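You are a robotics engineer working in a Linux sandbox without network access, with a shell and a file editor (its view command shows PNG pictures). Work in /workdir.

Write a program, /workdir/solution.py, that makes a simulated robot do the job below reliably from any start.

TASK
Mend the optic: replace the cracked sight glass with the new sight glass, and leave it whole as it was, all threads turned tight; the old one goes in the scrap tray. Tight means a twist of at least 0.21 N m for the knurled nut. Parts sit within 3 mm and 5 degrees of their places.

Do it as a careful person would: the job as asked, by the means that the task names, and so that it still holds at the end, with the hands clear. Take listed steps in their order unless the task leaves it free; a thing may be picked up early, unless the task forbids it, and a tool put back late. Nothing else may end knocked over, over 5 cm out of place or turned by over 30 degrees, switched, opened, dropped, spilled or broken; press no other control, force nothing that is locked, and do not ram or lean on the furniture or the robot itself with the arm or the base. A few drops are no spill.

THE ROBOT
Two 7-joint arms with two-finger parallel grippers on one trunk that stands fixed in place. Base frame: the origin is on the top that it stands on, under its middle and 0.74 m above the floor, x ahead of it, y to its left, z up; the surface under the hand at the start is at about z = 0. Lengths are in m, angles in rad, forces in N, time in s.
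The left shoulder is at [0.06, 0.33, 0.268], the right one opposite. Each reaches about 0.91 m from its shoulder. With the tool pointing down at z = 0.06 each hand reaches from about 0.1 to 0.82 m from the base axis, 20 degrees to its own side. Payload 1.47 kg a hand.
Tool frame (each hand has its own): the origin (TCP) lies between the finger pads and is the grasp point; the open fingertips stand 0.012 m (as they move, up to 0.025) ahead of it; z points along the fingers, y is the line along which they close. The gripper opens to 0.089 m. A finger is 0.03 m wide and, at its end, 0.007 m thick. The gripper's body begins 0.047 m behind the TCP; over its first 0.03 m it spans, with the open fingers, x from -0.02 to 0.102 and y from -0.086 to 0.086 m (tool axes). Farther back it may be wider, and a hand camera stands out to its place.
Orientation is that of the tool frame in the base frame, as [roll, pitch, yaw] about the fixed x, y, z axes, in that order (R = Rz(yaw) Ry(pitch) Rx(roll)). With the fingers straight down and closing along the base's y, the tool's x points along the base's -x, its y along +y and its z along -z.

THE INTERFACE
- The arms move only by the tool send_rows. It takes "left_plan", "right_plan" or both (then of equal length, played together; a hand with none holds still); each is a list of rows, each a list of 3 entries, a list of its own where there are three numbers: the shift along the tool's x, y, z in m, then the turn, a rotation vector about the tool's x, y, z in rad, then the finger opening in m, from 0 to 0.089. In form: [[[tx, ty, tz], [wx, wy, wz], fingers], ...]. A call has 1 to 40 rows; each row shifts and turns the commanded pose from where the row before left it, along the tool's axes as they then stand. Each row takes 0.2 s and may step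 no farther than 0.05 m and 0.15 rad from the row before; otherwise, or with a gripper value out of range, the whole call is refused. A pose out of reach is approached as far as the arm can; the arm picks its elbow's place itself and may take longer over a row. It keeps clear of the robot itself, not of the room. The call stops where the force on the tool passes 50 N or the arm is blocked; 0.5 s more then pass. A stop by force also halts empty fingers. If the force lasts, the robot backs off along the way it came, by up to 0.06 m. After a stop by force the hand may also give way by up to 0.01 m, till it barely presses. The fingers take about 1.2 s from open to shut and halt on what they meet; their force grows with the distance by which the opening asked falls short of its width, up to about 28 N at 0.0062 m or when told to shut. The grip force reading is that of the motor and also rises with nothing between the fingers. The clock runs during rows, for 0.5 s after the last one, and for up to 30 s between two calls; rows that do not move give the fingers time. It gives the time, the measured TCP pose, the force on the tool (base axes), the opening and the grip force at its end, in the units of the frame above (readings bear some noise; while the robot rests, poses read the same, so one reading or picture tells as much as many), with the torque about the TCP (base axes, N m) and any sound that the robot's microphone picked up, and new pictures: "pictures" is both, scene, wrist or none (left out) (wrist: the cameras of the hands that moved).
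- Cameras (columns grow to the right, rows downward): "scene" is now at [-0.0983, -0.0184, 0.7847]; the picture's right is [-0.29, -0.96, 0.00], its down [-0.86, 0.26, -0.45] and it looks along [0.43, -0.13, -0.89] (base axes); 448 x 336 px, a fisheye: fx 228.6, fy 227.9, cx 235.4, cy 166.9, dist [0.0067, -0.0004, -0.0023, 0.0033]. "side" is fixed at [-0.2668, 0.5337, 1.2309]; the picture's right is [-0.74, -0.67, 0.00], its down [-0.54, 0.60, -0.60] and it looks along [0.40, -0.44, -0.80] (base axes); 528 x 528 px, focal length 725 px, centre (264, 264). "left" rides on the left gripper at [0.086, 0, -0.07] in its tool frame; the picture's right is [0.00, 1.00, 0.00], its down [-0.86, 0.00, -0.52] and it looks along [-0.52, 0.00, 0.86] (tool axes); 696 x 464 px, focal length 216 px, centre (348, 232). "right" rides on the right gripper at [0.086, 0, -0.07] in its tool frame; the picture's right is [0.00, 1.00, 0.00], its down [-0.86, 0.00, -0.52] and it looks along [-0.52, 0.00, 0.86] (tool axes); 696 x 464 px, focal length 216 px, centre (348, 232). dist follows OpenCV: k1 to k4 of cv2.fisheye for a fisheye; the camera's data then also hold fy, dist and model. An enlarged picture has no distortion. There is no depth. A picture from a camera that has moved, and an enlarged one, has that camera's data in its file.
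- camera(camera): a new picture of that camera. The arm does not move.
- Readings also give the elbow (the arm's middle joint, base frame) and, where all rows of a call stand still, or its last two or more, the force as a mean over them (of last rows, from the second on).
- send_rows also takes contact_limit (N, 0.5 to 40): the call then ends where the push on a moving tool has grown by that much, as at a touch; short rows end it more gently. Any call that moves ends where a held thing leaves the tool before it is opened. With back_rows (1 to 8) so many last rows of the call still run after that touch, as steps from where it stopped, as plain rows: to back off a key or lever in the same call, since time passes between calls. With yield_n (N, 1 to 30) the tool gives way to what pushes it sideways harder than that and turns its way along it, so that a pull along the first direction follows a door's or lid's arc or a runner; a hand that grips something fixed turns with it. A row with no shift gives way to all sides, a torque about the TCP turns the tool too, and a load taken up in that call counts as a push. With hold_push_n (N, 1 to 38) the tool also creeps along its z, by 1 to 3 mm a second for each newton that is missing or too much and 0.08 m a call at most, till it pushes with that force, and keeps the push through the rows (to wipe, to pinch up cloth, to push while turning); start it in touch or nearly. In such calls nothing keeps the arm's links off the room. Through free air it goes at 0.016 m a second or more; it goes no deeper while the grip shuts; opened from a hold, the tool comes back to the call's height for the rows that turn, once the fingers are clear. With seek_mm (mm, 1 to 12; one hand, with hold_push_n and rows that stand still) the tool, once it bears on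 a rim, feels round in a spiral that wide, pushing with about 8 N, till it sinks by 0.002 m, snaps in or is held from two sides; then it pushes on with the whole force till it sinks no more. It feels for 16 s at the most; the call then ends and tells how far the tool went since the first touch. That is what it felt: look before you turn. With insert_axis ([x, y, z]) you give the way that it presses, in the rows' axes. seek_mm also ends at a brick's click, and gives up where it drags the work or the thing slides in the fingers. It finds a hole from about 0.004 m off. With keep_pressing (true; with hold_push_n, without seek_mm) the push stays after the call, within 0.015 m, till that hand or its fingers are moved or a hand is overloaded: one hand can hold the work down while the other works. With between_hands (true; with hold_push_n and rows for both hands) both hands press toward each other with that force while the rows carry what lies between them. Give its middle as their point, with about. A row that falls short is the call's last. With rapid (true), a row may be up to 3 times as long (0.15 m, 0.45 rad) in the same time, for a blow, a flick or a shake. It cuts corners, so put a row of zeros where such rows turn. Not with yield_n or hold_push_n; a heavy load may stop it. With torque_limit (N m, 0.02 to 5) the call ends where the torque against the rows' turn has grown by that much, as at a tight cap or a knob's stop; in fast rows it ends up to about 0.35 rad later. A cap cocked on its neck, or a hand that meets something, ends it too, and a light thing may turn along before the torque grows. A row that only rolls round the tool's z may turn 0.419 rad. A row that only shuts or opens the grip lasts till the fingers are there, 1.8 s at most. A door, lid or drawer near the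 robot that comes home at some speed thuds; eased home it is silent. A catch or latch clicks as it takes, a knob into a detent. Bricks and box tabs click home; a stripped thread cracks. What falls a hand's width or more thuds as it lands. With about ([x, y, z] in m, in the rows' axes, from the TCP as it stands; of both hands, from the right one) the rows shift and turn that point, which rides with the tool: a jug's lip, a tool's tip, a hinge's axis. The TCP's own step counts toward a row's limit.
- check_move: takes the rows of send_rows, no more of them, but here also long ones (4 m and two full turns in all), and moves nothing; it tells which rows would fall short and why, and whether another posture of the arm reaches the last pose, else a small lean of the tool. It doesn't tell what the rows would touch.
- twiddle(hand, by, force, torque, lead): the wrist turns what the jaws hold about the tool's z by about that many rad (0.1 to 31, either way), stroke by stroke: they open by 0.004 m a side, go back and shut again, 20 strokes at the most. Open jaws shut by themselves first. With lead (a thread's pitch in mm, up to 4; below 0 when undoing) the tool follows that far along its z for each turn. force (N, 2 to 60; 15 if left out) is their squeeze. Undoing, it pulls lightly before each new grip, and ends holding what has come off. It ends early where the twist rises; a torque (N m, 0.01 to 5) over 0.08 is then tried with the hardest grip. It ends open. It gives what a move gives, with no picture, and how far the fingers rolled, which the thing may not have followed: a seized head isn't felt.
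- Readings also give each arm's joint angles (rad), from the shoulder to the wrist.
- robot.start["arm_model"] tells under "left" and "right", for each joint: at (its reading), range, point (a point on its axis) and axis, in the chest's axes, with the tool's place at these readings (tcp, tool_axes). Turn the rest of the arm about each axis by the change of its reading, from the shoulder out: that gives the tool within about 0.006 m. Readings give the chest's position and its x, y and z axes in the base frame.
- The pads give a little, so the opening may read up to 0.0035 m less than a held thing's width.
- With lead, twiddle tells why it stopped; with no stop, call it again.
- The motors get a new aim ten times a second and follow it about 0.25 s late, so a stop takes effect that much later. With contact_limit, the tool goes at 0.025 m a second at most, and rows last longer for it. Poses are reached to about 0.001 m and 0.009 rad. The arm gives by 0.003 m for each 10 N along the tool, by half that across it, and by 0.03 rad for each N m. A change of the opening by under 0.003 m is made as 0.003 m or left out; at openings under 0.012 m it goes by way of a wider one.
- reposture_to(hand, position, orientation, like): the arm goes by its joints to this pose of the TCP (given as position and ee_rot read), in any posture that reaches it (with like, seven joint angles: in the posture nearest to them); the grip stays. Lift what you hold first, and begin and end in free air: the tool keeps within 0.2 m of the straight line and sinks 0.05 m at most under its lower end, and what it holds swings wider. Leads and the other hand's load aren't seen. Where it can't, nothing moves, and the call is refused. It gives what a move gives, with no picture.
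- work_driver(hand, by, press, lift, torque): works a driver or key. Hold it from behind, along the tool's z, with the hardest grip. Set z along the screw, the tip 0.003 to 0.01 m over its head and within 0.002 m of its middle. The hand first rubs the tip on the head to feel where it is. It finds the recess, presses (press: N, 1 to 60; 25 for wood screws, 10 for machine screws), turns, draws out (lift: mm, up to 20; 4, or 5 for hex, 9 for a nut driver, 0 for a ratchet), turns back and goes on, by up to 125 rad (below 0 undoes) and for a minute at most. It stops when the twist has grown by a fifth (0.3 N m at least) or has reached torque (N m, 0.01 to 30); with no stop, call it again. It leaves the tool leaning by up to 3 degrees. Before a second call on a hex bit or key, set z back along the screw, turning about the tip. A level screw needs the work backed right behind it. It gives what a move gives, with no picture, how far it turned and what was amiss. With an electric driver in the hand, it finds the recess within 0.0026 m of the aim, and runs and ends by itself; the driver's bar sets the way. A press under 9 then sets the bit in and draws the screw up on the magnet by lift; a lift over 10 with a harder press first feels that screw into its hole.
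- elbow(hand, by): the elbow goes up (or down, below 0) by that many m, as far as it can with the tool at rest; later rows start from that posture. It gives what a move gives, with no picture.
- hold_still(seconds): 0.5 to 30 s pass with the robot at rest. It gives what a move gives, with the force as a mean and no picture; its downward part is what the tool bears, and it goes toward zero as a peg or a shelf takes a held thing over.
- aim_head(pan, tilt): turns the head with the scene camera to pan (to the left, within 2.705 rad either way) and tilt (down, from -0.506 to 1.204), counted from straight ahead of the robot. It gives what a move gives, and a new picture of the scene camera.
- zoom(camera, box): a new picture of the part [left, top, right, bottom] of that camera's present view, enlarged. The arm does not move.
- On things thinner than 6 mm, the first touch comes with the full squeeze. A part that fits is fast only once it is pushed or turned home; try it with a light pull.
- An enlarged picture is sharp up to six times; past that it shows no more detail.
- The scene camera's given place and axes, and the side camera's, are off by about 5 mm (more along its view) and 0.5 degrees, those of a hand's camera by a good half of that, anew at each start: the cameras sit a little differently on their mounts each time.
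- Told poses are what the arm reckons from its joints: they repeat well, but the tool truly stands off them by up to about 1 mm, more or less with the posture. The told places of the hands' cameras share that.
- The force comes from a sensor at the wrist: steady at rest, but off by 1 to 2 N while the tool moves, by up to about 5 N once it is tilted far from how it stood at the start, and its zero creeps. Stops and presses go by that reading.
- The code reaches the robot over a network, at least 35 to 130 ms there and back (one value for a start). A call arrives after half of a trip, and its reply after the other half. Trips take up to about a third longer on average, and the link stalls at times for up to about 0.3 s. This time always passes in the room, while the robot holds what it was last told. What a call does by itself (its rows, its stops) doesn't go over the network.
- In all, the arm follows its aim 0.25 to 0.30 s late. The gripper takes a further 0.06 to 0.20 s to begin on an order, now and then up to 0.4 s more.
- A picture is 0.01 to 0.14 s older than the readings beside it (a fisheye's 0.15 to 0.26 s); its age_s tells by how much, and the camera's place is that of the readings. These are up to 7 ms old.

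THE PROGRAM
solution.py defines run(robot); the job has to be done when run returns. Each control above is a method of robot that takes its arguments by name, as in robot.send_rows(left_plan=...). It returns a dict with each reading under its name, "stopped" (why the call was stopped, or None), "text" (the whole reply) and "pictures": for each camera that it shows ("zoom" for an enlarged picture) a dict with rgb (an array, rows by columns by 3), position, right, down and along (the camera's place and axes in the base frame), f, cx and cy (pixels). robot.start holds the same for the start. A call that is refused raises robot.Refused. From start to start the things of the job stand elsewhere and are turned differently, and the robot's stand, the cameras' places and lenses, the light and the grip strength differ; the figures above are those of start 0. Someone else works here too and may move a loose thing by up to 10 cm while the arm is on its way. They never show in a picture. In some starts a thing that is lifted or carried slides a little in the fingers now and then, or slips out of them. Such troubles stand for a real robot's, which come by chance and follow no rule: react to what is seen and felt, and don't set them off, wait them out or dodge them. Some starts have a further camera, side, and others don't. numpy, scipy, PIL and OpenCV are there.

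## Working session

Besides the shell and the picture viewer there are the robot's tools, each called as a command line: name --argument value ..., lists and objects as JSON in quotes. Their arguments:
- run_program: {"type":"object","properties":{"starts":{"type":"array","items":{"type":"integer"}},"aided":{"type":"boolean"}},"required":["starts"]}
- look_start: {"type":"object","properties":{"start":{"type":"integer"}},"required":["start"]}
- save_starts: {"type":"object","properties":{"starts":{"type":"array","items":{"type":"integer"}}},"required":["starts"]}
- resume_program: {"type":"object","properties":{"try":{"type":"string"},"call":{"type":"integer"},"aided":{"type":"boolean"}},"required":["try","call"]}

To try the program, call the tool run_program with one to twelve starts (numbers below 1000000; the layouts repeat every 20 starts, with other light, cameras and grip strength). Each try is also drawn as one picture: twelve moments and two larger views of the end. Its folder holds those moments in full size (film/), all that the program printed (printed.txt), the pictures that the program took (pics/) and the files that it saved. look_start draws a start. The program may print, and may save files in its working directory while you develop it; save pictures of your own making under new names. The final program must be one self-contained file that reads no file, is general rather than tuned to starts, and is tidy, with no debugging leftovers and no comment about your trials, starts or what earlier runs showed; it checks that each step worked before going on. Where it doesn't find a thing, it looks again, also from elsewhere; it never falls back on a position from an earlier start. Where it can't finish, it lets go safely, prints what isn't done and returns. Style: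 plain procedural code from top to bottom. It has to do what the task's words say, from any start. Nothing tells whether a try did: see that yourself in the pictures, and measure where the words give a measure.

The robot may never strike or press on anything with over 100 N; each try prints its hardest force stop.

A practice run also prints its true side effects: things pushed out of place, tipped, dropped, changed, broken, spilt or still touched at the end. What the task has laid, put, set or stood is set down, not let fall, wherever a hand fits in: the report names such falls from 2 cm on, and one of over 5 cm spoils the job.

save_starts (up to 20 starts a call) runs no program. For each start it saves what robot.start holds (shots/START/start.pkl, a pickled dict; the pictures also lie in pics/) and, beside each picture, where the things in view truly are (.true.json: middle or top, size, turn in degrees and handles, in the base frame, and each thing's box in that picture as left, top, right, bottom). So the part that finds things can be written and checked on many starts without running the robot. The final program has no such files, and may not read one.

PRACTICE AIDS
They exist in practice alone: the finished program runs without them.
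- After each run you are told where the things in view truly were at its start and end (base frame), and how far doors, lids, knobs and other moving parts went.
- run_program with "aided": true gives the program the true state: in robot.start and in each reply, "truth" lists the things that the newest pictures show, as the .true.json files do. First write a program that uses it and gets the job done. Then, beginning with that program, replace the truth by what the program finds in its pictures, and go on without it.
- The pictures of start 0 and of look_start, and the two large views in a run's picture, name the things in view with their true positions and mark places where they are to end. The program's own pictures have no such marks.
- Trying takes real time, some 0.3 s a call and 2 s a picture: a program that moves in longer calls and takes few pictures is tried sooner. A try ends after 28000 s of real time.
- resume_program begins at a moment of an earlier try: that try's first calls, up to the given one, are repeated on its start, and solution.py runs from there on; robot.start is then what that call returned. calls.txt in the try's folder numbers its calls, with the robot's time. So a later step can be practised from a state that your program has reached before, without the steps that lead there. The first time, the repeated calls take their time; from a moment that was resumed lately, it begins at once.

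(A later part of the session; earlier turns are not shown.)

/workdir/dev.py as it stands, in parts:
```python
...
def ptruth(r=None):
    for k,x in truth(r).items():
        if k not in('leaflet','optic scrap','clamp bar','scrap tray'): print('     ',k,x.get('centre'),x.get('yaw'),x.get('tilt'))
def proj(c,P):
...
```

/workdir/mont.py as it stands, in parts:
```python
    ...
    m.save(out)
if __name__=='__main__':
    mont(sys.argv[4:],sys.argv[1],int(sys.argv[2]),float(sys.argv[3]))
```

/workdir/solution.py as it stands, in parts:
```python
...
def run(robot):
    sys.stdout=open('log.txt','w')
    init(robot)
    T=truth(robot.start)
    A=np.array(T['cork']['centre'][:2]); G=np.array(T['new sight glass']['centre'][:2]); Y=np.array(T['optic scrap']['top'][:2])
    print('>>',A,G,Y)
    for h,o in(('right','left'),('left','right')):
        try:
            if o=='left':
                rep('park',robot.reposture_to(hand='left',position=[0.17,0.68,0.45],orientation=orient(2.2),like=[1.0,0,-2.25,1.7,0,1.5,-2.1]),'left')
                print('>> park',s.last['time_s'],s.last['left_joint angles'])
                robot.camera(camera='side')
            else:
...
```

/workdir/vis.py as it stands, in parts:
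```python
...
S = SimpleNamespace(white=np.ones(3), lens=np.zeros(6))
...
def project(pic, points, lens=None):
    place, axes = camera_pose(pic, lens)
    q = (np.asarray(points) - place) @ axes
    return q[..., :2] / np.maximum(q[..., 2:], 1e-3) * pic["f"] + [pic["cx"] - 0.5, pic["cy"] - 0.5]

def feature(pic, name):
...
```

View /workdir/v/a.png

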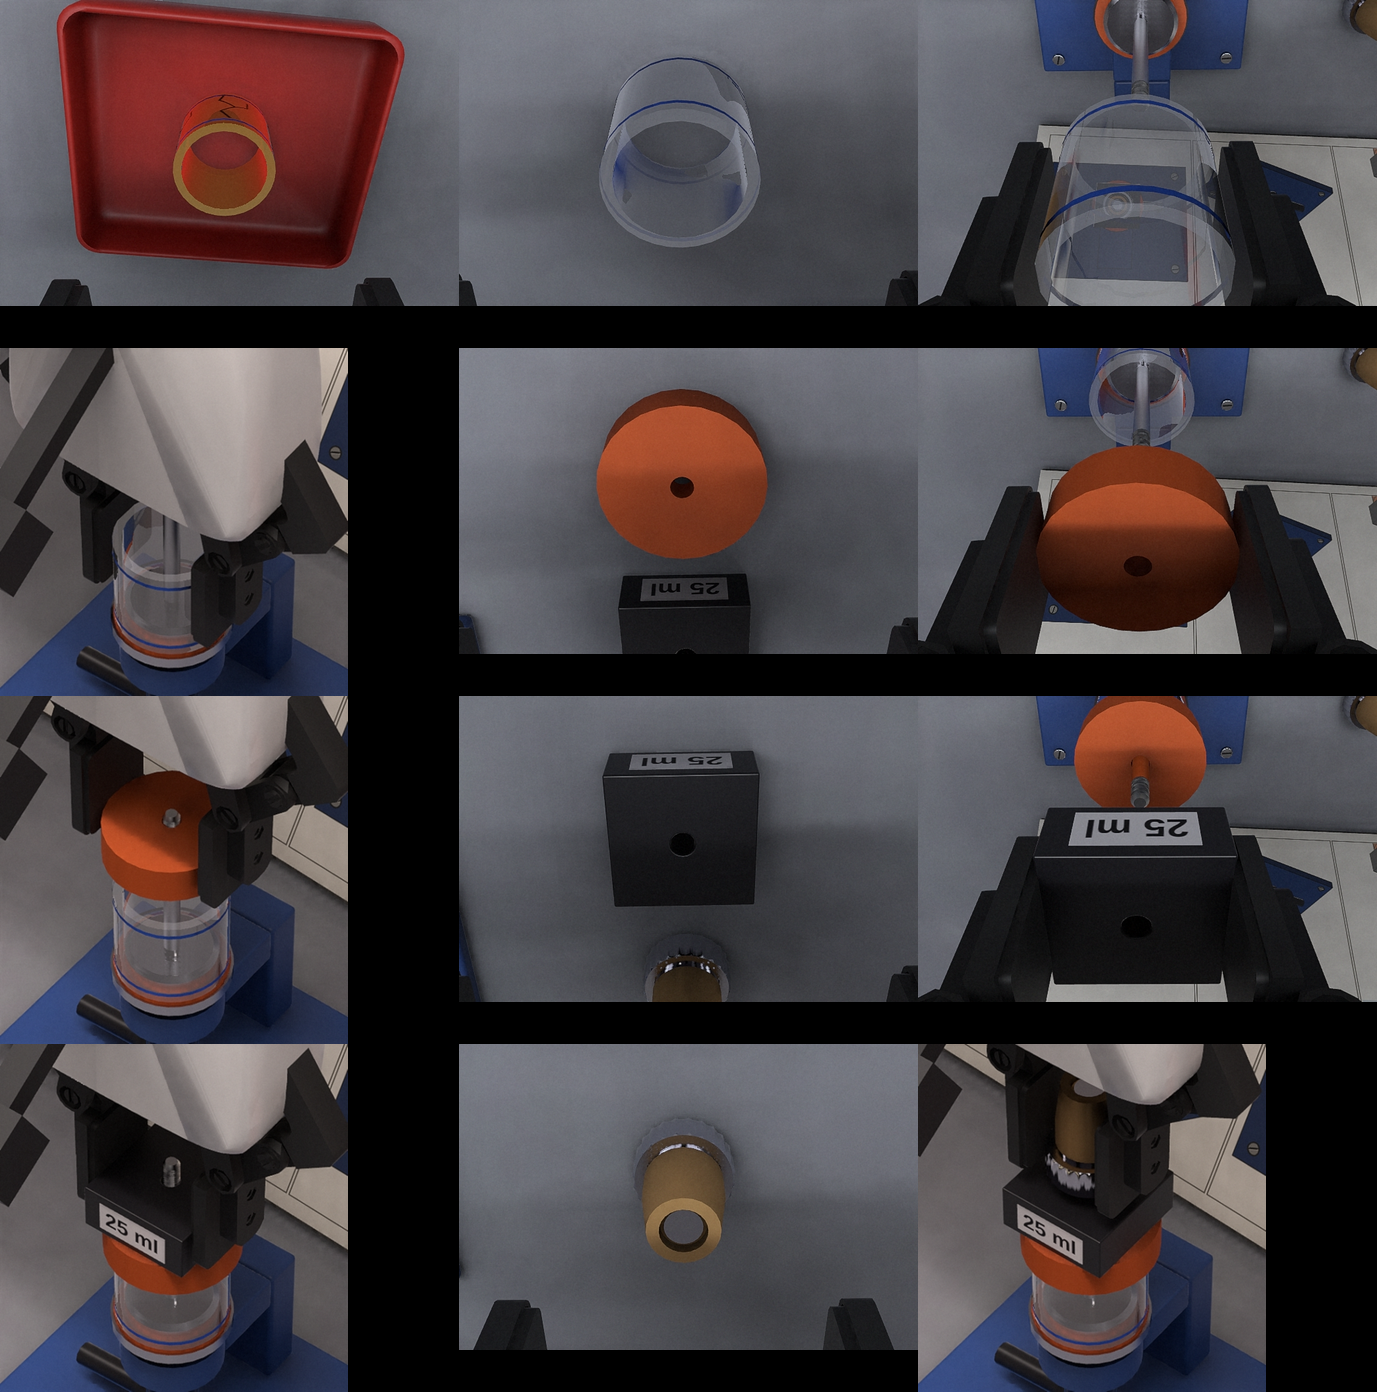

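View /workdir/v/b.png

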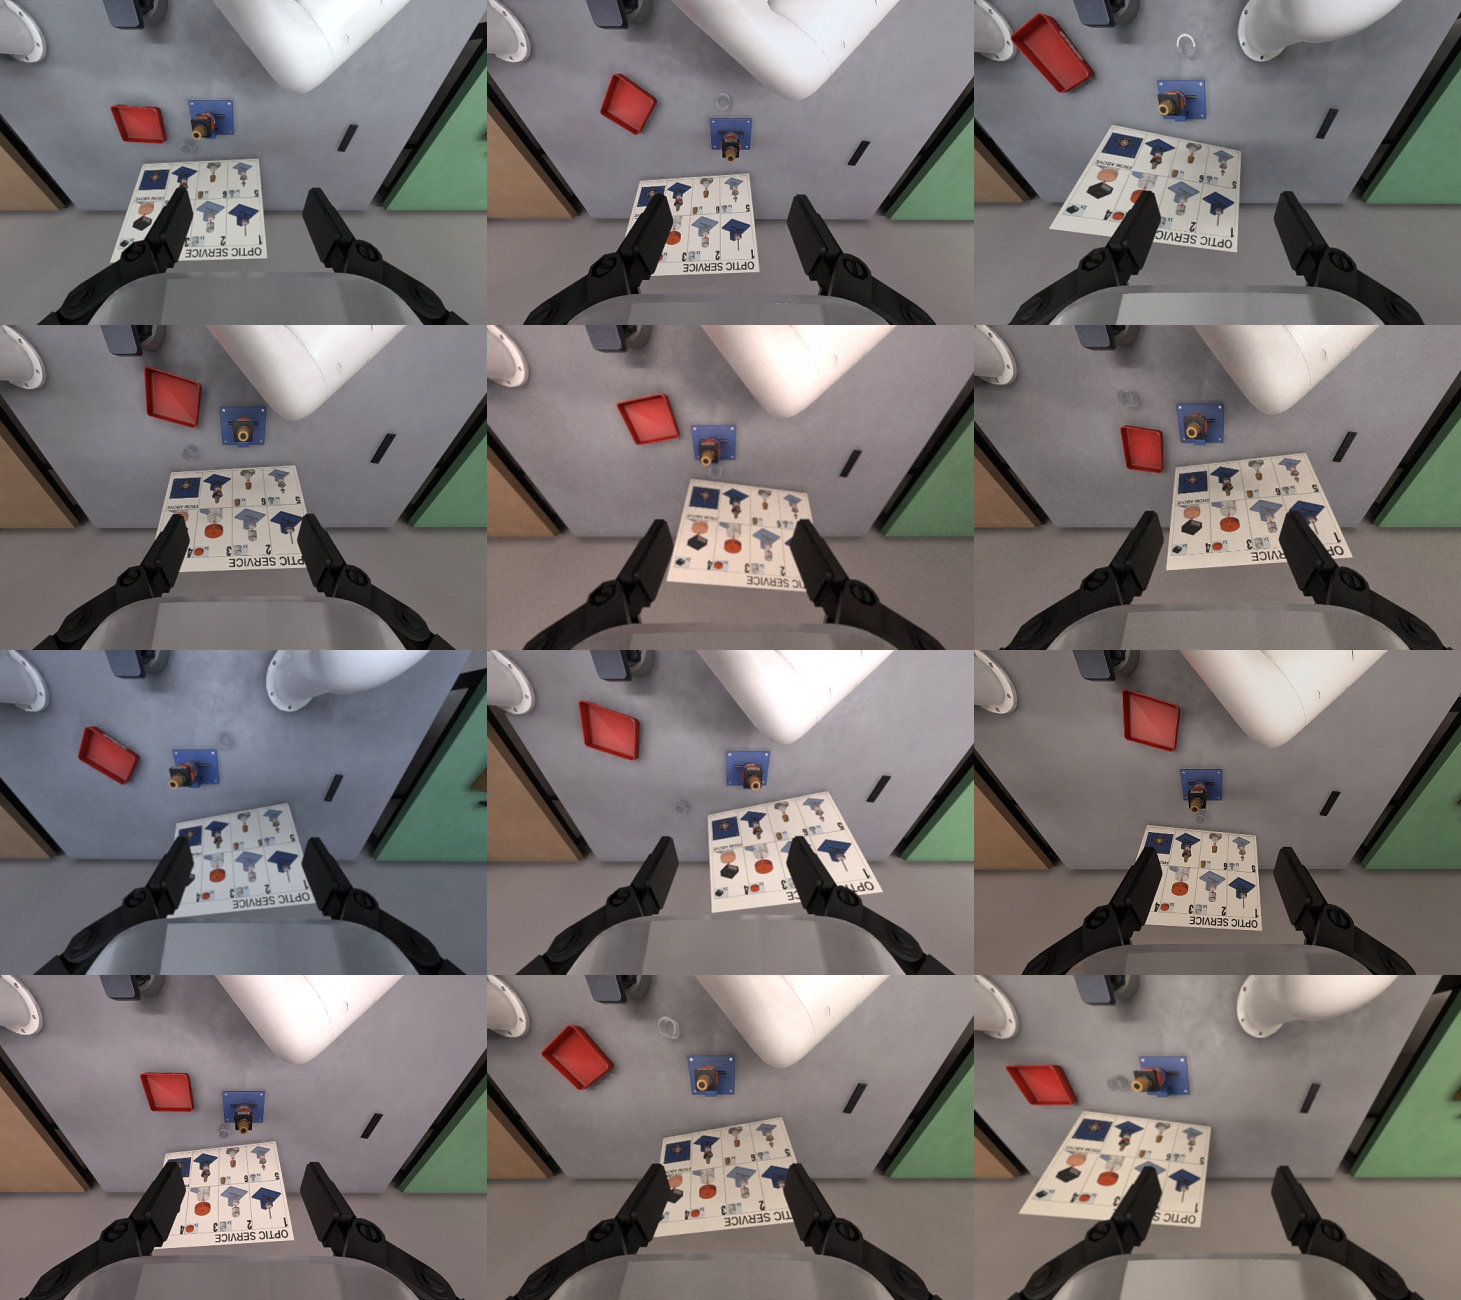

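```bash
cd /workdir; cat > t2.py <<'E'
from vis import *
import pickle,time
np.set_printoptions(precision=4,suppress=True,linewidth=200)
CELL=0.001
GRID=np.stack(np.meshgrid(np.arange(0.02,0.6,CELL),np.arange(-0.45,0.6,CELL),indexing='ij'),-1)
def flat(pic,image,z):
    uv=project(pic,np.dstack([GRID,np.full(GRID.shape[:2],z)])).astype(np.float32)
    uv[(uv[...,1]-pic['cy'])/pic['f']>0.14]=-9
    return cv2.remap(image,uv,None,cv2.INTER_LINEAR)
def mean(m,size):
    k=int(size/CELL)|1
    return cv2.blur(m,(k,k))
def peak(m):
    k=np.unravel_index(np.argmax(m),m.shape); return GRID[k],m[k]
def patch(pic,colour,level,z,size):
    return mean(flat(pic,np.clip(feature(pic,colour)/level,0,1),z),size)
def circle(pic,colour,level,z,radii):
    image=flat(pic,feature(pic,colour),z)
    seen=cv2.erode(flat(pic,np.ones_like(pic['light']),z),np.ones((5,5)))>0.99
    gx,gy=np.gradient(cv2.GaussianBlur(image,(0,0),0.7))
    norm=seen/(gx*gx+gy*gy+level**2)
    x,y=np.mgrid[-25:26,-25:26]*CELL+1e-9
    r=np.hypot(x,y)
    band=sum(np.exp(-0.5*((r-q)/0.001)**2) for q in radii); band/=band.sum()
    return cv2.filter2D((gx*gx-gy*gy)*norm,-1,band*(x*x-y*y)/r**2)+cv2.filter2D(2*gx*gy*norm,-1,band*2*x*y/r**2)
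if __name__=='__main__':
  ims=[]
  for s in (21,24,25,27,28,29,33,34,36,37,38,39):
    T,D=pickle.load(open(f'runs/010_start{s}/data.pkl','rb'))
    W=[p for t,r,p in D if t.startswith('wide')]
    S.white=np.median(W[0]['rgb'][60:260,100:600].reshape(-1,3),0)/128
    A=np.array(T['cork']['centre'][:2]);G=np.array(T['new sight glass']['centre'][:2]);Y=np.array(T['scrap tray']['centre'][:2]) if 'scrap tray' in T else 0
    out=[]
    for w in W:
        terms=[patch(w,'blue',0.1,0.008,0.1),patch(w,'tan',0.1,0.17,0.018),patch(w,'orange',0.1,0.116,0.05)]
        sc=terms[0]*terms[1]
        p,v=peak(sc); sc2=sc*(np.linalg.norm(GRID-A,axis=2)>0.04)
        q,u=peak(patch(w,'red',0.12,0.02,0.12))
        out+=[np.round((p-A)*1000),round(v,2),round(sc2.max(),2),'tray',np.round((q-Y)*1000),round(u,2)]
    print(s,S.white,*out)
    t0=time.time()
    for v in '01':
        best=0;parts=[0,0,0]
        for t,r,p in D:
            if t=='tile'+v:
                c=[circle(p,'light',0.003,0.038,[0.017,0.0205]),circle(p,'blue',0.004,0.034,[0.0205]),circle(p,'blue',0.004,0.004,[0.0205])]
                best=np.maximum(best,sum(c)); parts=[np.maximum(a,b) for a,b in zip(parts,c)]
        near=np.linalg.norm(GRID-G,axis=2)<0.008; far=np.linalg.norm(GRID-G,axis=2)>0.04
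        p,val=peak(best*far)
        print('    glass',G,'near',round(best[near].max(),2),[round(float(x[near].max()),2) for x in parts],'far',round(val,2),p-A,round(time.time()-t0,1))
E
python3 t2.py
```

```text
21 [1.     1.0078 1.0703] [-1.  6.] 0.6 0.16 tray [3. 2.] 0.97 [0. 3.] 0.56 0.08 tray [3. 3.] 0.97
    glass [0.357 0.032] near 0.95 [0.49, 0.34, 0.27] far 1.31 [ 0.047 -0.035] 1.2
    glass [0.357 0.032] near 0.87 [0.55, 0.25, 0.21] far 1.52 [0.045 0.018] 2.4
24 [1.0469 1.0078 1.0547] [-1.  0.] 0.68 0.19 tray [ 2. -3.] 0.9 [-1. -4.] 0.68 0.21 tray [ 3. -3.] 0.88
    glass [0.215 0.197] near 0.5 [0.44, 0.06, 0.03] far 0.89 [ 0.036 -0.046] 1.1
    glass [0.215 0.197] near 0.52 [0.33, 0.17, 0.09] far 0.94 [0.076 0.067] 2.3
25 [0.9375 0.9297 0.9688] [-1.  5.] 0.58 0.38 tray [-2. -6.] 0.94 [ 1. -8.] 0.71 0.52 tray [-2. -4.] 0.9
    glass [0.094 0.148] near 0.94 [0.66, 0.2, 0.22] far 1.39 [ 0.028 -0.044] 1.1
    glass [0.094 0.148] near 0.85 [0.42, 0.29, 0.22] far 1.23 [0.018 0.067] 2.3
27 [0.9609 0.9297 0.9609] [3. 0.] 0.52 0.11 tray [4. 0.] 0.92 [ 2. -9.] 0.66 0.15 tray [4. 0.] 0.91
    glass [0.289 0.053] near 0.83 [0.39, 0.32, 0.2] far 0.94 [0.031 0.003] 1.2
    glass [0.289 0.053] near 0.57 [0.32, 0.23, 0.09] far 1.26 [0.025 0.054] 2.3
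28 [1.1172 1.     1.0156] [ 2. -2.] 0.58 0.11 tray [ 1. -3.] 0.95 [-1. -2.] 0.61 0.11 tray [ 1. -1.] 0.94
    glass [0.348 0.171] near 0.78 [0.55, 0.16, 0.2] far 1.29 [ 0.052 -0.022] 1.1
    glass [0.348 0.171] near 0.59 [0.48, 0.18, 0.13] far 1.21 [0.043 0.039] 2.2
29 [1.0078 0.9375 0.9453] [-3.  2.] 0.49 0.2 tray [-5.  2.] 0.97 [-5. -3.] 0.54 0.5 tray [-4.  2.] 0.95
    glass [ 0.152 -0.01 ] near 0.73 [0.41, 0.28, 0.15] far 1.55 [ 0.019 -0.02 ] 1.1
    glass [ 0.152 -0.01 ] near 0.46 [0.39, 0.12, 0.09] far 1.46 [0.017 0.042] 2.2
33 [0.8516 0.8984 1.0312] [-3. 14.] 0.66 0.16 tray [3. 9.] 0.89 [-2. -1.] 0.63 0.1 tray [3. 6.] 0.86
    glass [0.188 0.162] near 0.47 [0.32, 0.1, 0.09] far 1.1 [ 0.046 -0.052] 1.1
    glass [0.188 0.162] near 0.71 [0.38, 0.28, 0.11] far 1.34 [0.039 0.051] 2.2
34 [1.1328 1.0547 1.0938] [1. 1.] 0.57 0.12 tray [6. 4.] 0.92 [ -2. -10.] 0.7 0.23 tray [5. 1.] 0.91
    glass [0.393 0.049] near 0.9 [0.55, 0.31, 0.14] far 1.32 [0.049 0.023] 1.1
    glass [0.393 0.049] near 0.86 [0.6, 0.27, 0.1] far 0.95 [0.044 0.072] 2.2
36 [0.9453 0.8672 0.8516] [ 8. -1.] 0.66 0.23 tray [ 6. -1.] 0.92 [ 1. -2.] 0.65 0.21 tray [5. 0.] 0.92
    glass [0.429 0.161] near 0.91 [0.5, 0.29, 0.16] far 1.14 [ 0.077 -0.021] 1.1
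    glass [0.429 0.161] near 1.04 [0.49, 0.33, 0.26] far 1.1 [0.072 0.037] 2.2
37 [1.1172 1.0234 1.0703] [-8. -1.] 0.66 0.2 tray [-2. -3.] 0.97 [-8. -7.] 0.68 0.2 tray [-2. -1.] 0.97
    glass [0.397 0.154] near 0.95 [0.53, 0.37, 0.2] far 0.85 [ 0.029 -0.047] 1.1
    glass [0.397 0.154] near 0.88 [0.51, 0.33, 0.2] far 0.92 [0.066 0.063] 2.2
38 [1.0781 0.9844 0.9688] [ 2. -3.] 0.47 0.05 tray [ 175. -185.] 0.91 [ 1. -8.] 0.52 0.09 tray [ 176. -186.] 0.9
    glass [0.106 0.075] near 0.8 [0.64, 0.14, 0.11] far 1.7 [ 0.027 -0.027] 1.1
    glass [0.106 0.075] near 0.44 [0.37, 0.05, 0.06] far 1.56 [0.024 0.034] 2.2
39 [1.0781 1.     0.9688] [2. 7.] 0.68 0.23 tray [ 245. -289.] 0.97 [ 2. -9.] 0.59 0.47 tray [ 244. -287.] 0.97
    glass [ 0.232 -0.067] near 0.88 [0.4, 0.35, 0.2] far 1.22 [ 0.03  -0.063] 1.1
    glass [ 0.232 -0.067] near 0.51 [0.38, 0.13, 0.07] far 1.4 [0.022 0.045] 2.2
```

```bash
cd /workdir; python3 - <<'E'
from vis import *
import pickle
np.set_printoptions(precision=2,suppress=True,linewidth=200)
D=pickle.load(open('runs/009_start8/data.pkl','rb'))
for t,r,c in D:
    R=Rotation.from_euler('xyz',r['left_ee_rot']).as_matrix()
    e=c['position']-r['left_position']-R@[0.086,0,-0.07]
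    print(t,np.array(r['left_position'])*1000,np.array(r['left_ee_rot']),'world',e*1000,'tool',R.T@e*1000,R.T@c['along']*1000,R.T@c['right']*1000)
print(r['text'] if 'text' in r else r.keys())
d=pickle.load(open('shots/0/start.pkl','rb')); print(d.keys()); print(d['arm_model']['left'])
E
cat runs/011_start19/log.txt | cut -c1-260 | head -30; sed -n 1,60p runs/006_start15/calls.txt | cut -c1-200 | tail -20
```

```text
cork [255.8 170.1 280.6] [ 3.14  0.   -3.14] world [-0.7   0.35  0.1 ] tool [ 0.7   0.35 -0.1 ] [-517.3    -1.19  855.9 ] [   0.91 1000.      1.79]
cork [254.3 170.1 209.6] [-3.14 -0.01  3.13] world [-0.66  0.07 -0.23] tool [0.66 0.07 0.23] [-519.15   -1.1   854.73] [  1.85 999.95   2.52]
cork [255.9 169.3 209.5] [-3.14  0.   -1.64] world [-0.4  -0.07  0.07] tool [ 0.09  0.39 -0.08] [-515.79    0.2   856.75] [  0.77 999.99   0.21]
cork [254.6 170.  209.5] [ 3.14  0.   -0.14] world [ 0.01  0.31 -0.1 ] tool [-0.03 -0.3   0.1 ] [-517.06    1.71  855.9 ] [  1.36 999.96  -1.21]
cork [255.3 171.2 280.2] [ 3.14  0.   -0.14] world [-0.31  0.07  0.  ] tool [-0.31 -0.02 -0.  ] [-516.44    0.11  856.31] [   0.26 1000.02   -0.01]
cork [255.3 169.2 280.4] [-3.14  0.   -1.65] world [-0.56  0.26 -0.43] tool [-0.21  0.58  0.43] [-516.25    0.51  856.43] [   1.42 1000.      0.2 ]
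cork [284.6 210.  280.2] [-3.14 -0.   -3.14] world [-0.84  0.07  0.33] tool [ 0.84  0.07 -0.33] [-519.82    2.26  854.26] [  -1.09 1000.01   -3.29]
cork [224.5 129.6 279.6] [3.14 0.   3.14] world [-0.49  0.71 -0.04] tool [0.49 0.71 0.04] [-516.73   -1.95  856.05] [   0.29 1000.      2.49]
cork [254.5 170.  210.1] [-3.14 -0.    2.54] world [-0.55  0.42  0.03] tool [ 0.69  0.03 -0.03] [-518.56    0.9   854.97] [   1.91 1000.06    0.11]
cork [255.7 170.  210.4] [ 3.14  0.   -3.13] world [-0.66  0.58 -0.13] tool [0.66 0.58 0.13] [-518.51   -0.59  855.04] [   0.41 1000.02    0.99]
cork [255.7 169.8 210.6] [-3.14  0.   -3.14] world [-0.62  0.4  -0.06] tool [0.62 0.4  0.05] [-516.78    0.59  856.07] [   0.61 1000.01   -0.3 ]
cork [255.3 170.1 210.7] [ 3.14  0.   -3.14] world [-0.62  0.52  0.04] tool [ 0.62  0.52 -0.05] [-517.19   -0.43  855.88] [   1.41 1000.01    1.39]
cork [255.5 169.9 210.7] [-3.14  0.   -3.14] world [-0.52  0.6  -0.16] tool [0.52 0.6  0.15] [-516.98    0.29  855.98] [   0.61 1000.01   -0.1 ]
hand [329.5   0.4 269.7] [-3.14 -0.    3.14] world [  86.62 -420.08   30.96] tool [ -88.   -419.75  -31.48] [  4.99 999.99   2.13] [-999.98    4.99   -3.4 ]
hand [330.3  -0.2 269.7] [-3.14 -0.   -1.57] world [   0.16 -333.34   31.13] tool [333.4   -0.24 -30.46] [-1000.      1.6    -0.3] [   -1.6  -1000.       1.09]
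hand [330.3  -0.2 269.7] [-3.14 -0.   -1.57] world [   0.16 -333.34   31.13] tool [333.4   -0.24 -30.46] [-1000.      1.6    -0.3] [   -1.6  -1000.       1.19]
hand [329.7   0.2 270.1] [-3.14 -0.   -1.57] world [   0.33 -333.74   30.73] tool [333.8    1.25 -30.06] [-1000.     -3.4    -0.3] [   3.4  -999.99    1.2 ]
time_s: 49.3
left_position: [0.3297, 0.0002, 0.2701]
left_ee_rot: [-3.141, -0.002, -1.566]
left_contact_force: [0.5, -0.1, 0.1]
left_mean force: [0.2, -0.09, 0.01]
left_ft_torque: [0.02, 0.07, 0.0]
left_gripper_width: 0.0296
left_finger_force: 0.1
left_joint angles: [1.714, -0.243, -0.757, 2.101, -0.176, 1.222, -0.534]
left_elbow: [0.1, 0.3581, 0.5621]
right_position: [0.3295, -0.3151, 0.333]
right_ee_rot: [-0.002, -1.028, -1.569]
right_contact_force: [0.8, -0.6, 0.1]
right_mean force: [0.97, -0.73, -0.13]
right_ft_torque: [-0.07, -0.14, 0.0]
right_gripper_width: 0.0887
right_finger_force: 0.1
right_joint angles: [1.019, -0.88, -1.787, 2.567, 0.855, 1.714, -2.278]
right_elbow: [-0.018, -0.555, 0.4459]
left joints allow a turn about the tool's z of: [3.316, -3.665]
chest position: [-0.0, -0.0002, 0.2678]
chest axes: [[1.0, 0.0, 0.0], [0.0, 1.0, 0.0], [0.0, 0.0, 1.0]]
head pan, tilt: [-0.319, 1.03]
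dict_keys(['stopped', 'text', 'time_s', 'left_position', 'left_ee_rot', 'left_contact_force', 'left_ft_torque', 'left_gripper_width', 'left_finger_force', 'left_joint angles', 'left_elbow', 'right_position', 'right_ee_rot', 'right_contact_force', 'right_ft_torque', 'right_gripper_width', 'right_finger_force', 'right_joint angles', 'right_elbow', 'chest position', 'chest axes', 'head pan, tilt', 'pictures', 'arm_model'])
{'at': [1.22016, -0.53285, -0.49864, 2.03052, -0.24539, 1.58877, -2.36318], 'range': [[-3.05433, 3.05433], [-2.02458, 2.05949], [-3.05433, 3.05433], [-0.05236, 3.15905], [-3.05433, 3.05433], [-1.65806, 3.10669], [-3.05433, 3.05433]], 'point': [[0.06, 0.33, 0.0], [0.06, 0.33, 0.0], [0.0089, 0.4698, 0.2524], [0.0461, 0.4411, 0.2758], [0.3025, 0.2153, 0.357], [0.3025, 0.2153, 0.357], [0.3566, 0.162, 0.26]], 'axis': [[0.0, 0.0, -1.0], [0.9392, 0.3435, 0.0], [0.1745, -0.477, -0.8614], [0.6833, 0.6885, -0.2429], [-0.7128, 0.7012, -0.0175], [0.7013, 0.7129, 0.0], [0.0003, -0.0003, 1.0]], 'slides': [False, False, False, False, False, False, False], 'tcp': [0.3566, 0.162, 0.1102], 'tool_axes': [[-1.0, -0.0013, 0.0003], [-0.0013, 1.0, 0.0003], [-0.0003, 0.0003, -1.0]]}
>> [0.205 0.07 ] [ 0.232 -0.067] [ 0.239 -0.285]
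[park] t=3.2 p=[0.1695 0.6801 0.4499] rv=[-0.0052  0.0035  2.1986] F=[0.2, -0.1, -0.1] T=[0.01, 0.02, 0.0] w=0.0889 g=0.0 j7=-2.536 stop= []
>> park 3.2 [0.775, 0.463, -2.389, 1.677, 0.319, 1.805, -2.536]
[go] t=4.7 p=[ 0.3364 -0.2008  0.3005] rv=[-0.0006  0.     -0.0006] F=[0.0, 0.3, -0.4] T=[-0.04, 0.0, 0.01] w=0.0598 g=0.1 j7=-2.365 stop= []
[go] t=7.8 p=[0.206  0.0693 0.2396] rv=[-0.0011 -0.0024  0.4966] F=[0.1, -0.1, 0.1] T=[0.02, 0.02, 0.0] w=0.0598 g=0.0 j7=-2.377 stop= []
>> right optic 0.168 ++++++++....... 0.001 [1.504, -0.159, -0.269, 2.173, -0.049, 1.122, -2.377]
>> right optic 0.112 ++++++++....... 0.001 [1.504, -0.159, -0.269, 2.173, -0.049, 1.122, -2.377]
[go] t=12.3 p=[0.205  0.0699 0.2999] rv=[-0.0011 -0.0024  0.4966] F=[0.0, 0.0, 0.0] T=[0.01, 0.01, -0.01] w=0.0598 g=0.1 j7=-2.374 stop= []
[go] t=13.7 p=[ 0.2321 -0.0668  0.2399] rv=[ 0.0045 -0.003   0.5076] F=[0.0, -0.1, 0.2] T=[0.01, 0.0, 0.0] w=0.0598 g=0.0 j7=-2.466 stop= []
>> right glass 0.036 +++++++........ 0.0 [1.401, -0.59, -0.349, 2.508, -0.204, 1.197, -2.466]
[go] t=16.1 p=[ 0.2328 -0.0668  0.2998] rv=[ 0.0004 -0.003   0.5066] F=[-0.5, -0.2, 0.1] T=[0.02, -0.07, 0.0] w=0.0598 g=0.2 j7=-2.471 stop= []
[go] t=18.1 p=[ 0.2381 -0.285   0.2395] rv=[0.0045 0.0053 0.5006] F=[-0.2, 0.0, 0.3] T=[-0.01, -0.03, 0.0] w=0.0598 g=0.1 j7=-2.758 stop= []
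>> right tray 0.04 ++++++......... 0.001 [1.07, -1.316, -0.499, 2.749, -0.478, 1.665, -2.758]
[go] t=20.7 p=[ 0.2382 -0.2839  0.3513] rv=[0.003  0.0029 0.5006] F=[0.0, -0.2, -0.1] T=[0.02, 0.0, 0.0] w=0.0598 g=0.1 j7=-2.763 stop= []
[go] t=22.9 p=[ 0.3    -0.2005  0.4489] rv=[-0.0076  0.004  -0.0036] F=[-0.2, -0.1, 0.1] T=[0.02, -0.02, 0.0] w=0.0598 g=0.1 j7=-2.374 stop= []
[park] t=29.1 p=[ 0.1702 -0.68    0.4499] rv=[ 0.0019  0.0017 -0.2966] F=[0.0, -0.2, 0.1] T=[0.04, -0.01, 0.01] w=0.0598 g=0.0 j7=1.693 stop= []
[park] t=32.2 p=[0.3293 0.15   0.4197] rv=[ 0.0004 -0.002   0.0016] F=[0.1, -0.2, 0.1] T=[0.03, 0.02, -0.02] w=0.0889 g=0.0 j7=-2.363 stop= []
>> park 32.2 [-2.648, -0.611, 0.852, 1.663, 0.469, 1.878, 1.693] [1.1, -0.506, -0.34, 1.927, -0.166, 1.695, -2.363]
[go] t=33.5 p=[0.3299 0.1498 0.3002] rv=[0.0004 0.     0.0016] F=[-0.1, -0.4, 0.7] T=[0.05, -0.02, 0.0] w=0.0598 g=0.0 j7=-2.347 stop= []
[go] t=35.1 p=[0.2041 0.07   0.24  ] rv=[ 0.0021 -0.0016  0.4976] F=[0.4, 0.0, 0.1] T=[0.01, 0.06, 0.0] w=0.0598 g=0.2 j7=-1.578 stop= []
>> left optic 0.168 +++++++++++++++ 0.001 [1.066, -0.614, 0.0, 2.553, -0.002, 1.204, -1.578]
>> left optic 0.112 +++++++++++++++ 0.001 [1.066, -0.614, 0.0, 2.553, -0.002, 1.204, -1.578]
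[go] t=38.7 p=[0.2048 0.0704 0.3004] rv=[0.0016 0.0004 0.4976] F=[0.2, -0.4, 0.1] T=[0.07, 0.02, -0.01] w=0.0598 g=0.1 j7=-1.581 stop= []
[go] t=40.1 p=[ 0.2321 -0.0679  0.2399] rv=[0.0016 0.0004 0.4986] F=[-0.2, -0.8, 0.2] T=[0.13, -0.03, -0.01] w=0.0598 g=0.0 j7=-1.489 stop= []
>> left glass 0.036 +++++++++++++++ 0.001 [1.08, -0.126, 0.079, 2.145, 0.01, 1.124, -1.489]
[go] t=42.4 p=[ 0.2316 -0.0668  0.2998] rv=[-0.0035 -0.0009  0.4986] F=[0.2, -0.1, 0.0] T=[0.02, 0.05, -0.01] w=0.0598 g=0.0 j7=-1.491 stop= []
[go] t=43.9 p=[ 0.2363 -0.1755  0.2701] rv=[-0.0016 -0.0004  0.4986] F=[0.1, -0.4, 0.5] T=[0.06, 0.03, 0.01] w=0.0598 g=0.0 j7=-1.386 stop= ['left hand out of reach, approached as far as the arm can: row 4 (row 4: the arm would meet the other arm; short by 0.0
>> left tray 0.04 ............... 0.11 [1.105, 0.199, 0.147, 1.677, -0.031, 1.265, -1.386]
[go] t=46.0 p=[ 0.2363 -0.175   0.2702] rv=[-0.0035 -0.0009  0.4986] F=[0.2, -0.4, 0.3] T=[0.06, 0.03, 0.0] w=0.0598 g=0.0 j7=-1.386 stop= ['left hand out of reach, approached as far as the arm can: row 1 (row 1: the arm would meet the other arm; short by 0.04
41 308.3 s zoom
42 310.2 s send_rows
43 311.2 s send_rows
44 312.7 s send_rows
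45 312.8 s camera
46 312.9 s zoom
47 313.6 s send_rows
48 314.4 s send_rows
49 315.2 s send_rows
50 315.9 s send_rows
51 316.0 s camera
52 316.0 s zoom
53 317.8 s send_rows
54 317.9 s camera
55 317.9 s zoom
56 318.0 s camera
57 318.0 s zoom
58 319.4 s send_rows
59 321.0 s send_rows
60 322.6 s send_rows
```

```bash
cd /workdir; python3 - <<'E'
from vis import *
import pickle
np.set_printoptions(precision=2,suppress=True,linewidth=200)
for s in range(20):
    d=pickle.load(open(f'shots/{s}/start.pkl','rb')); c=d['pictures']['left']
    R=Rotation.from_euler('xyz',d['left_ee_rot']).as_matrix()
    print(s,np.array(d['left_position']),np.array(d['left_ee_rot']),np.array(d['right_position']),np.array(d['right_joint angles']),R.T@(c['position']-d['left_position'])*1000,R.T@c['along']*1000,round(c['f'],1),c['cx'],c['cy'],d['arm_model']['left']['point'][0],d['chest position'])
print({k:(v if k!='rgb' else v.shape) for k,v in c.items()})
E
```

```text
0 [0.36 0.16 0.38] [ 3.14  0.   -3.14] [ 0.36 -0.16  0.37] [ 0.99 -0.49 -0.35  2.07 -0.16  1.54 -2.46] [ 85.6   -0.02 -69.8 ] [-516.1     0.37  856.6 ] 215.8 348.0 232.0 [0.06, 0.33, 0.0] [0.0002, -0.0, 0.2681]
1 [0.29 0.26 0.42] [ 3.14  0.   -3.14] [ 0.38 -0.07  0.39] [ 0.68 -0.19 -0.01  1.77 -0.    1.56 -2.47] [ 86.     0.49 -69.7 ] [-518.     -0.51  855.4 ] 215.8 348.0 232.0 [0.06, 0.33, 0.0] [-0.0001, -0.0002, 0.2679]
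2 [0.32 0.44 0.41] [ 3.14  0.   -3.14] [0.39 0.06 0.36] [ 0.79  0.1   0.08  1.54 -0.01  1.5  -2.27] [ 86.6    0.36 -70.3 ] [-515.8    -0.77  856.8 ] 215.8 348.0 232.0 [0.06, 0.33, 0.0] [-0.0001, 0.0001, 0.2679]
3 [0.27 0.29 0.46] [-3.14  0.   -3.14] [0.39 0.01 0.38] [ 0.71 -0.    0.09  1.6   0.    1.54 -2.35] [ 85.9   0.4 -69.9] [-518.     -0.12  855.4 ] 215.8 348.0 232.0 [0.06, 0.33, 0.0] [0.0001, -0.0001, 0.268]
4 [0.35 0.43 0.45] [-3.14  0.   -3.14] [0.32 0.02 0.46] [ 0.82 -0.04  0.11  1.42  0.01  1.76 -2.21] [ 86.6  -0.5 -69.8] [-514.6     0.22  857.5 ] 215.8 348.0 232.0 [0.06, 0.33, 0.0] [0.0001, 0.0001, 0.2681]
5 [0.27 0.28 0.46] [ 3.14  0.   -3.14] [ 0.46 -0.01  0.38] [ 0.53  0.16  0.16  1.4  -0.03  1.58 -2.45] [ 85.8   -0.22 -70.2 ] [-516.7    -2.33  856.2 ] 215.8 348.0 232.0 [0.06, 0.33, 0.0] [-0.0002, -0.0, 0.268]
6 [0.29 0.26 0.43] [ 3.14  0.   -3.14] [ 0.39 -0.01  0.42] [ 0.67  0.    0.1   1.48  0.    1.66 -2.37] [ 85.9   -0.44 -70.2 ] [-517.6    -1.07  855.7 ] 215.8 348.0 232.0 [0.06, 0.33, 0.0] [-0.0001, 0.0002, 0.268]
7 [0.42 0.49 0.39] [-3.14  0.   -3.14] [0.32 0.06 0.42] [ 0.91  0.    0.07  1.47  0.    1.67 -2.16] [ 86.6    0.28 -70.2 ] [-516.8    -2.76  856.1 ] 215.8 348.0 232.0 [0.06, 0.33, 0.0] [-0.0, -0.0, 0.2683]
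8 [0.32 0.34 0.41] [ 3.14  0.   -3.14] [0.39 0.03 0.36] [ 0.74  0.03  0.08  1.63 -0.    1.48 -2.32] [ 86.7    0.35 -70.3 ] [-517.5    -0.99  855.7 ] 215.8 348.0 232.0 [0.06, 0.33, 0.0] [-0.0, -0.0002, 0.2678]
9 [0.33 0.49 0.41] [-3.14  0.   -3.14] [0.32 0.04 0.41] [ 0.87 -0.05  0.09  1.57  0.01  1.62 -2.18] [ 86.8   -0.42 -70.  ] [-516.8    -1.26  856.1 ] 215.8 348.0 232.0 [0.06, 0.33, 0.0] [0.0, 0.0, 0.2678]
10 [0.3  0.25 0.4 ] [ 3.14  0.   -3.14] [0.32 0.01 0.46] [ 0.79 -0.07  0.11  1.43  0.01  1.78 -2.24] [ 86.4   -0.42 -69.8 ] [-516.5     0.27  856.3 ] 215.8 348.0 232.0 [0.06, 0.33, 0.0] [0.0, -0.0003, 0.2681]
11 [0.4  0.51 0.38] [-3.14  0.   -3.14] [0.32 0.02 0.43] [ 0.86 -0.08  0.07  1.55  0.01  1.68 -2.21] [ 86.1   0.3 -69.8] [-517.8    1.1  855.5] 215.8 348.0 232.0 [0.06, 0.33, 0.0] [0.0, -0.0001, 0.2681]
12 [0.29 0.27 0.44] [-3.14  0.    3.14] [ 0.32 -0.01  0.47] [ 0.76 -0.13  0.11  1.49  0.01  1.78 -2.27] [ 86.16  -0.65 -69.77] [-518.49    0.89  855.14] 215.8 348.0 232.0 [0.06, 0.33, 0.0] [0.0001, 0.0001, 0.2679]
13 [0.32 0.23 0.46] [ 3.14  0.   -3.14] [ 0.38 -0.11  0.4 ] [ 0.93 -0.29 -0.25  1.83 -0.07  1.59 -2.46] [ 84.7    0.39 -68.5 ] [-517.      0.49  856.  ] 215.8 348.0 232.0 [0.06, 0.33, 0.0] [-0.0, 0.0001, 0.2681]
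14 [0.35 0.52 0.43] [3.14 0.   3.14] [0.39 0.03 0.34] [ 0.75  0.03  0.07  1.7  -0.    1.42 -2.31] [ 86.7  -0.3 -69.8] [-517.2    -0.68  855.8 ] 215.8 348.0 232.0 [0.06, 0.33, 0.0] [0.0001, -0.0, 0.2679]
15 [0.36 0.15 0.41] [ 3.14  0.   -3.14] [ 0.37 -0.12  0.45] [ 0.95 -0.28 -0.28  1.68 -0.08  1.72 -2.47] [ 86.9    0.15 -69.9 ] [-517.1     0.41  855.9 ] 215.8 348.0 232.0 [0.06, 0.33, 0.0] [-0.0001, 0.0, 0.268]
16 [0.37 0.39 0.37] [-3.14  0.    3.14] [0.32 0.04 0.37] [ 0.89 -0.08  0.07  1.73  0.01  1.49 -2.18] [ 85.5    0.06 -70.  ] [-516.9    -1.86  856.  ] 215.8 348.0 232.0 [0.06, 0.33, 0.0] [-0.0001, -0.0, 0.2681]
17 [0.38 0.48 0.36] [-3.14  0.   -3.14] [0.32 0.04 0.41] [ 0.87 -0.05  0.09  1.58  0.01  1.6  -2.18] [ 85.9    0.18 -70.3 ] [-517.5    -0.16  855.7 ] 215.8 348.0 232.0 [0.06, 0.33, 0.0] [0.0001, -0.0, 0.2682]
18 [0.43 0.45 0.39] [ 3.14  0.   -3.14] [0.46 0.   0.36] [ 0.51  0.16  0.2   1.47 -0.03  1.51 -2.43] [ 85.9   -0.42 -70.2 ] [-516.8    -0.53  856.1 ] 215.8 348.0 232.0 [0.06, 0.33, 0.0] [-0.0, -0.0001, 0.268]
19 [0.37 0.13 0.44] [ 3.14  0.   -3.14] [ 0.34 -0.2   0.45] [ 1.19 -0.57 -0.45  1.83 -0.24  1.83 -2.4 ] [ 86.    -0.32 -70.1 ] [-517.2     0.25  855.9 ] 215.8 348.0 232.0 [0.06, 0.33, 0.0] [-0.0, 0.0001, 0.2678]
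{'position': array([0.28, 0.13, 0.51]), 'right': array([0., 1., 0.]), 'down': array([ 0.86, -0.  ,  0.52]), 'along': array([ 0.52,  0.  , -0.86]), 'f': 215.8, 'cx': 348.0, 'cy': 232.0, 'age_s': 0.019, 'rgb': (464, 696, 3)}
```

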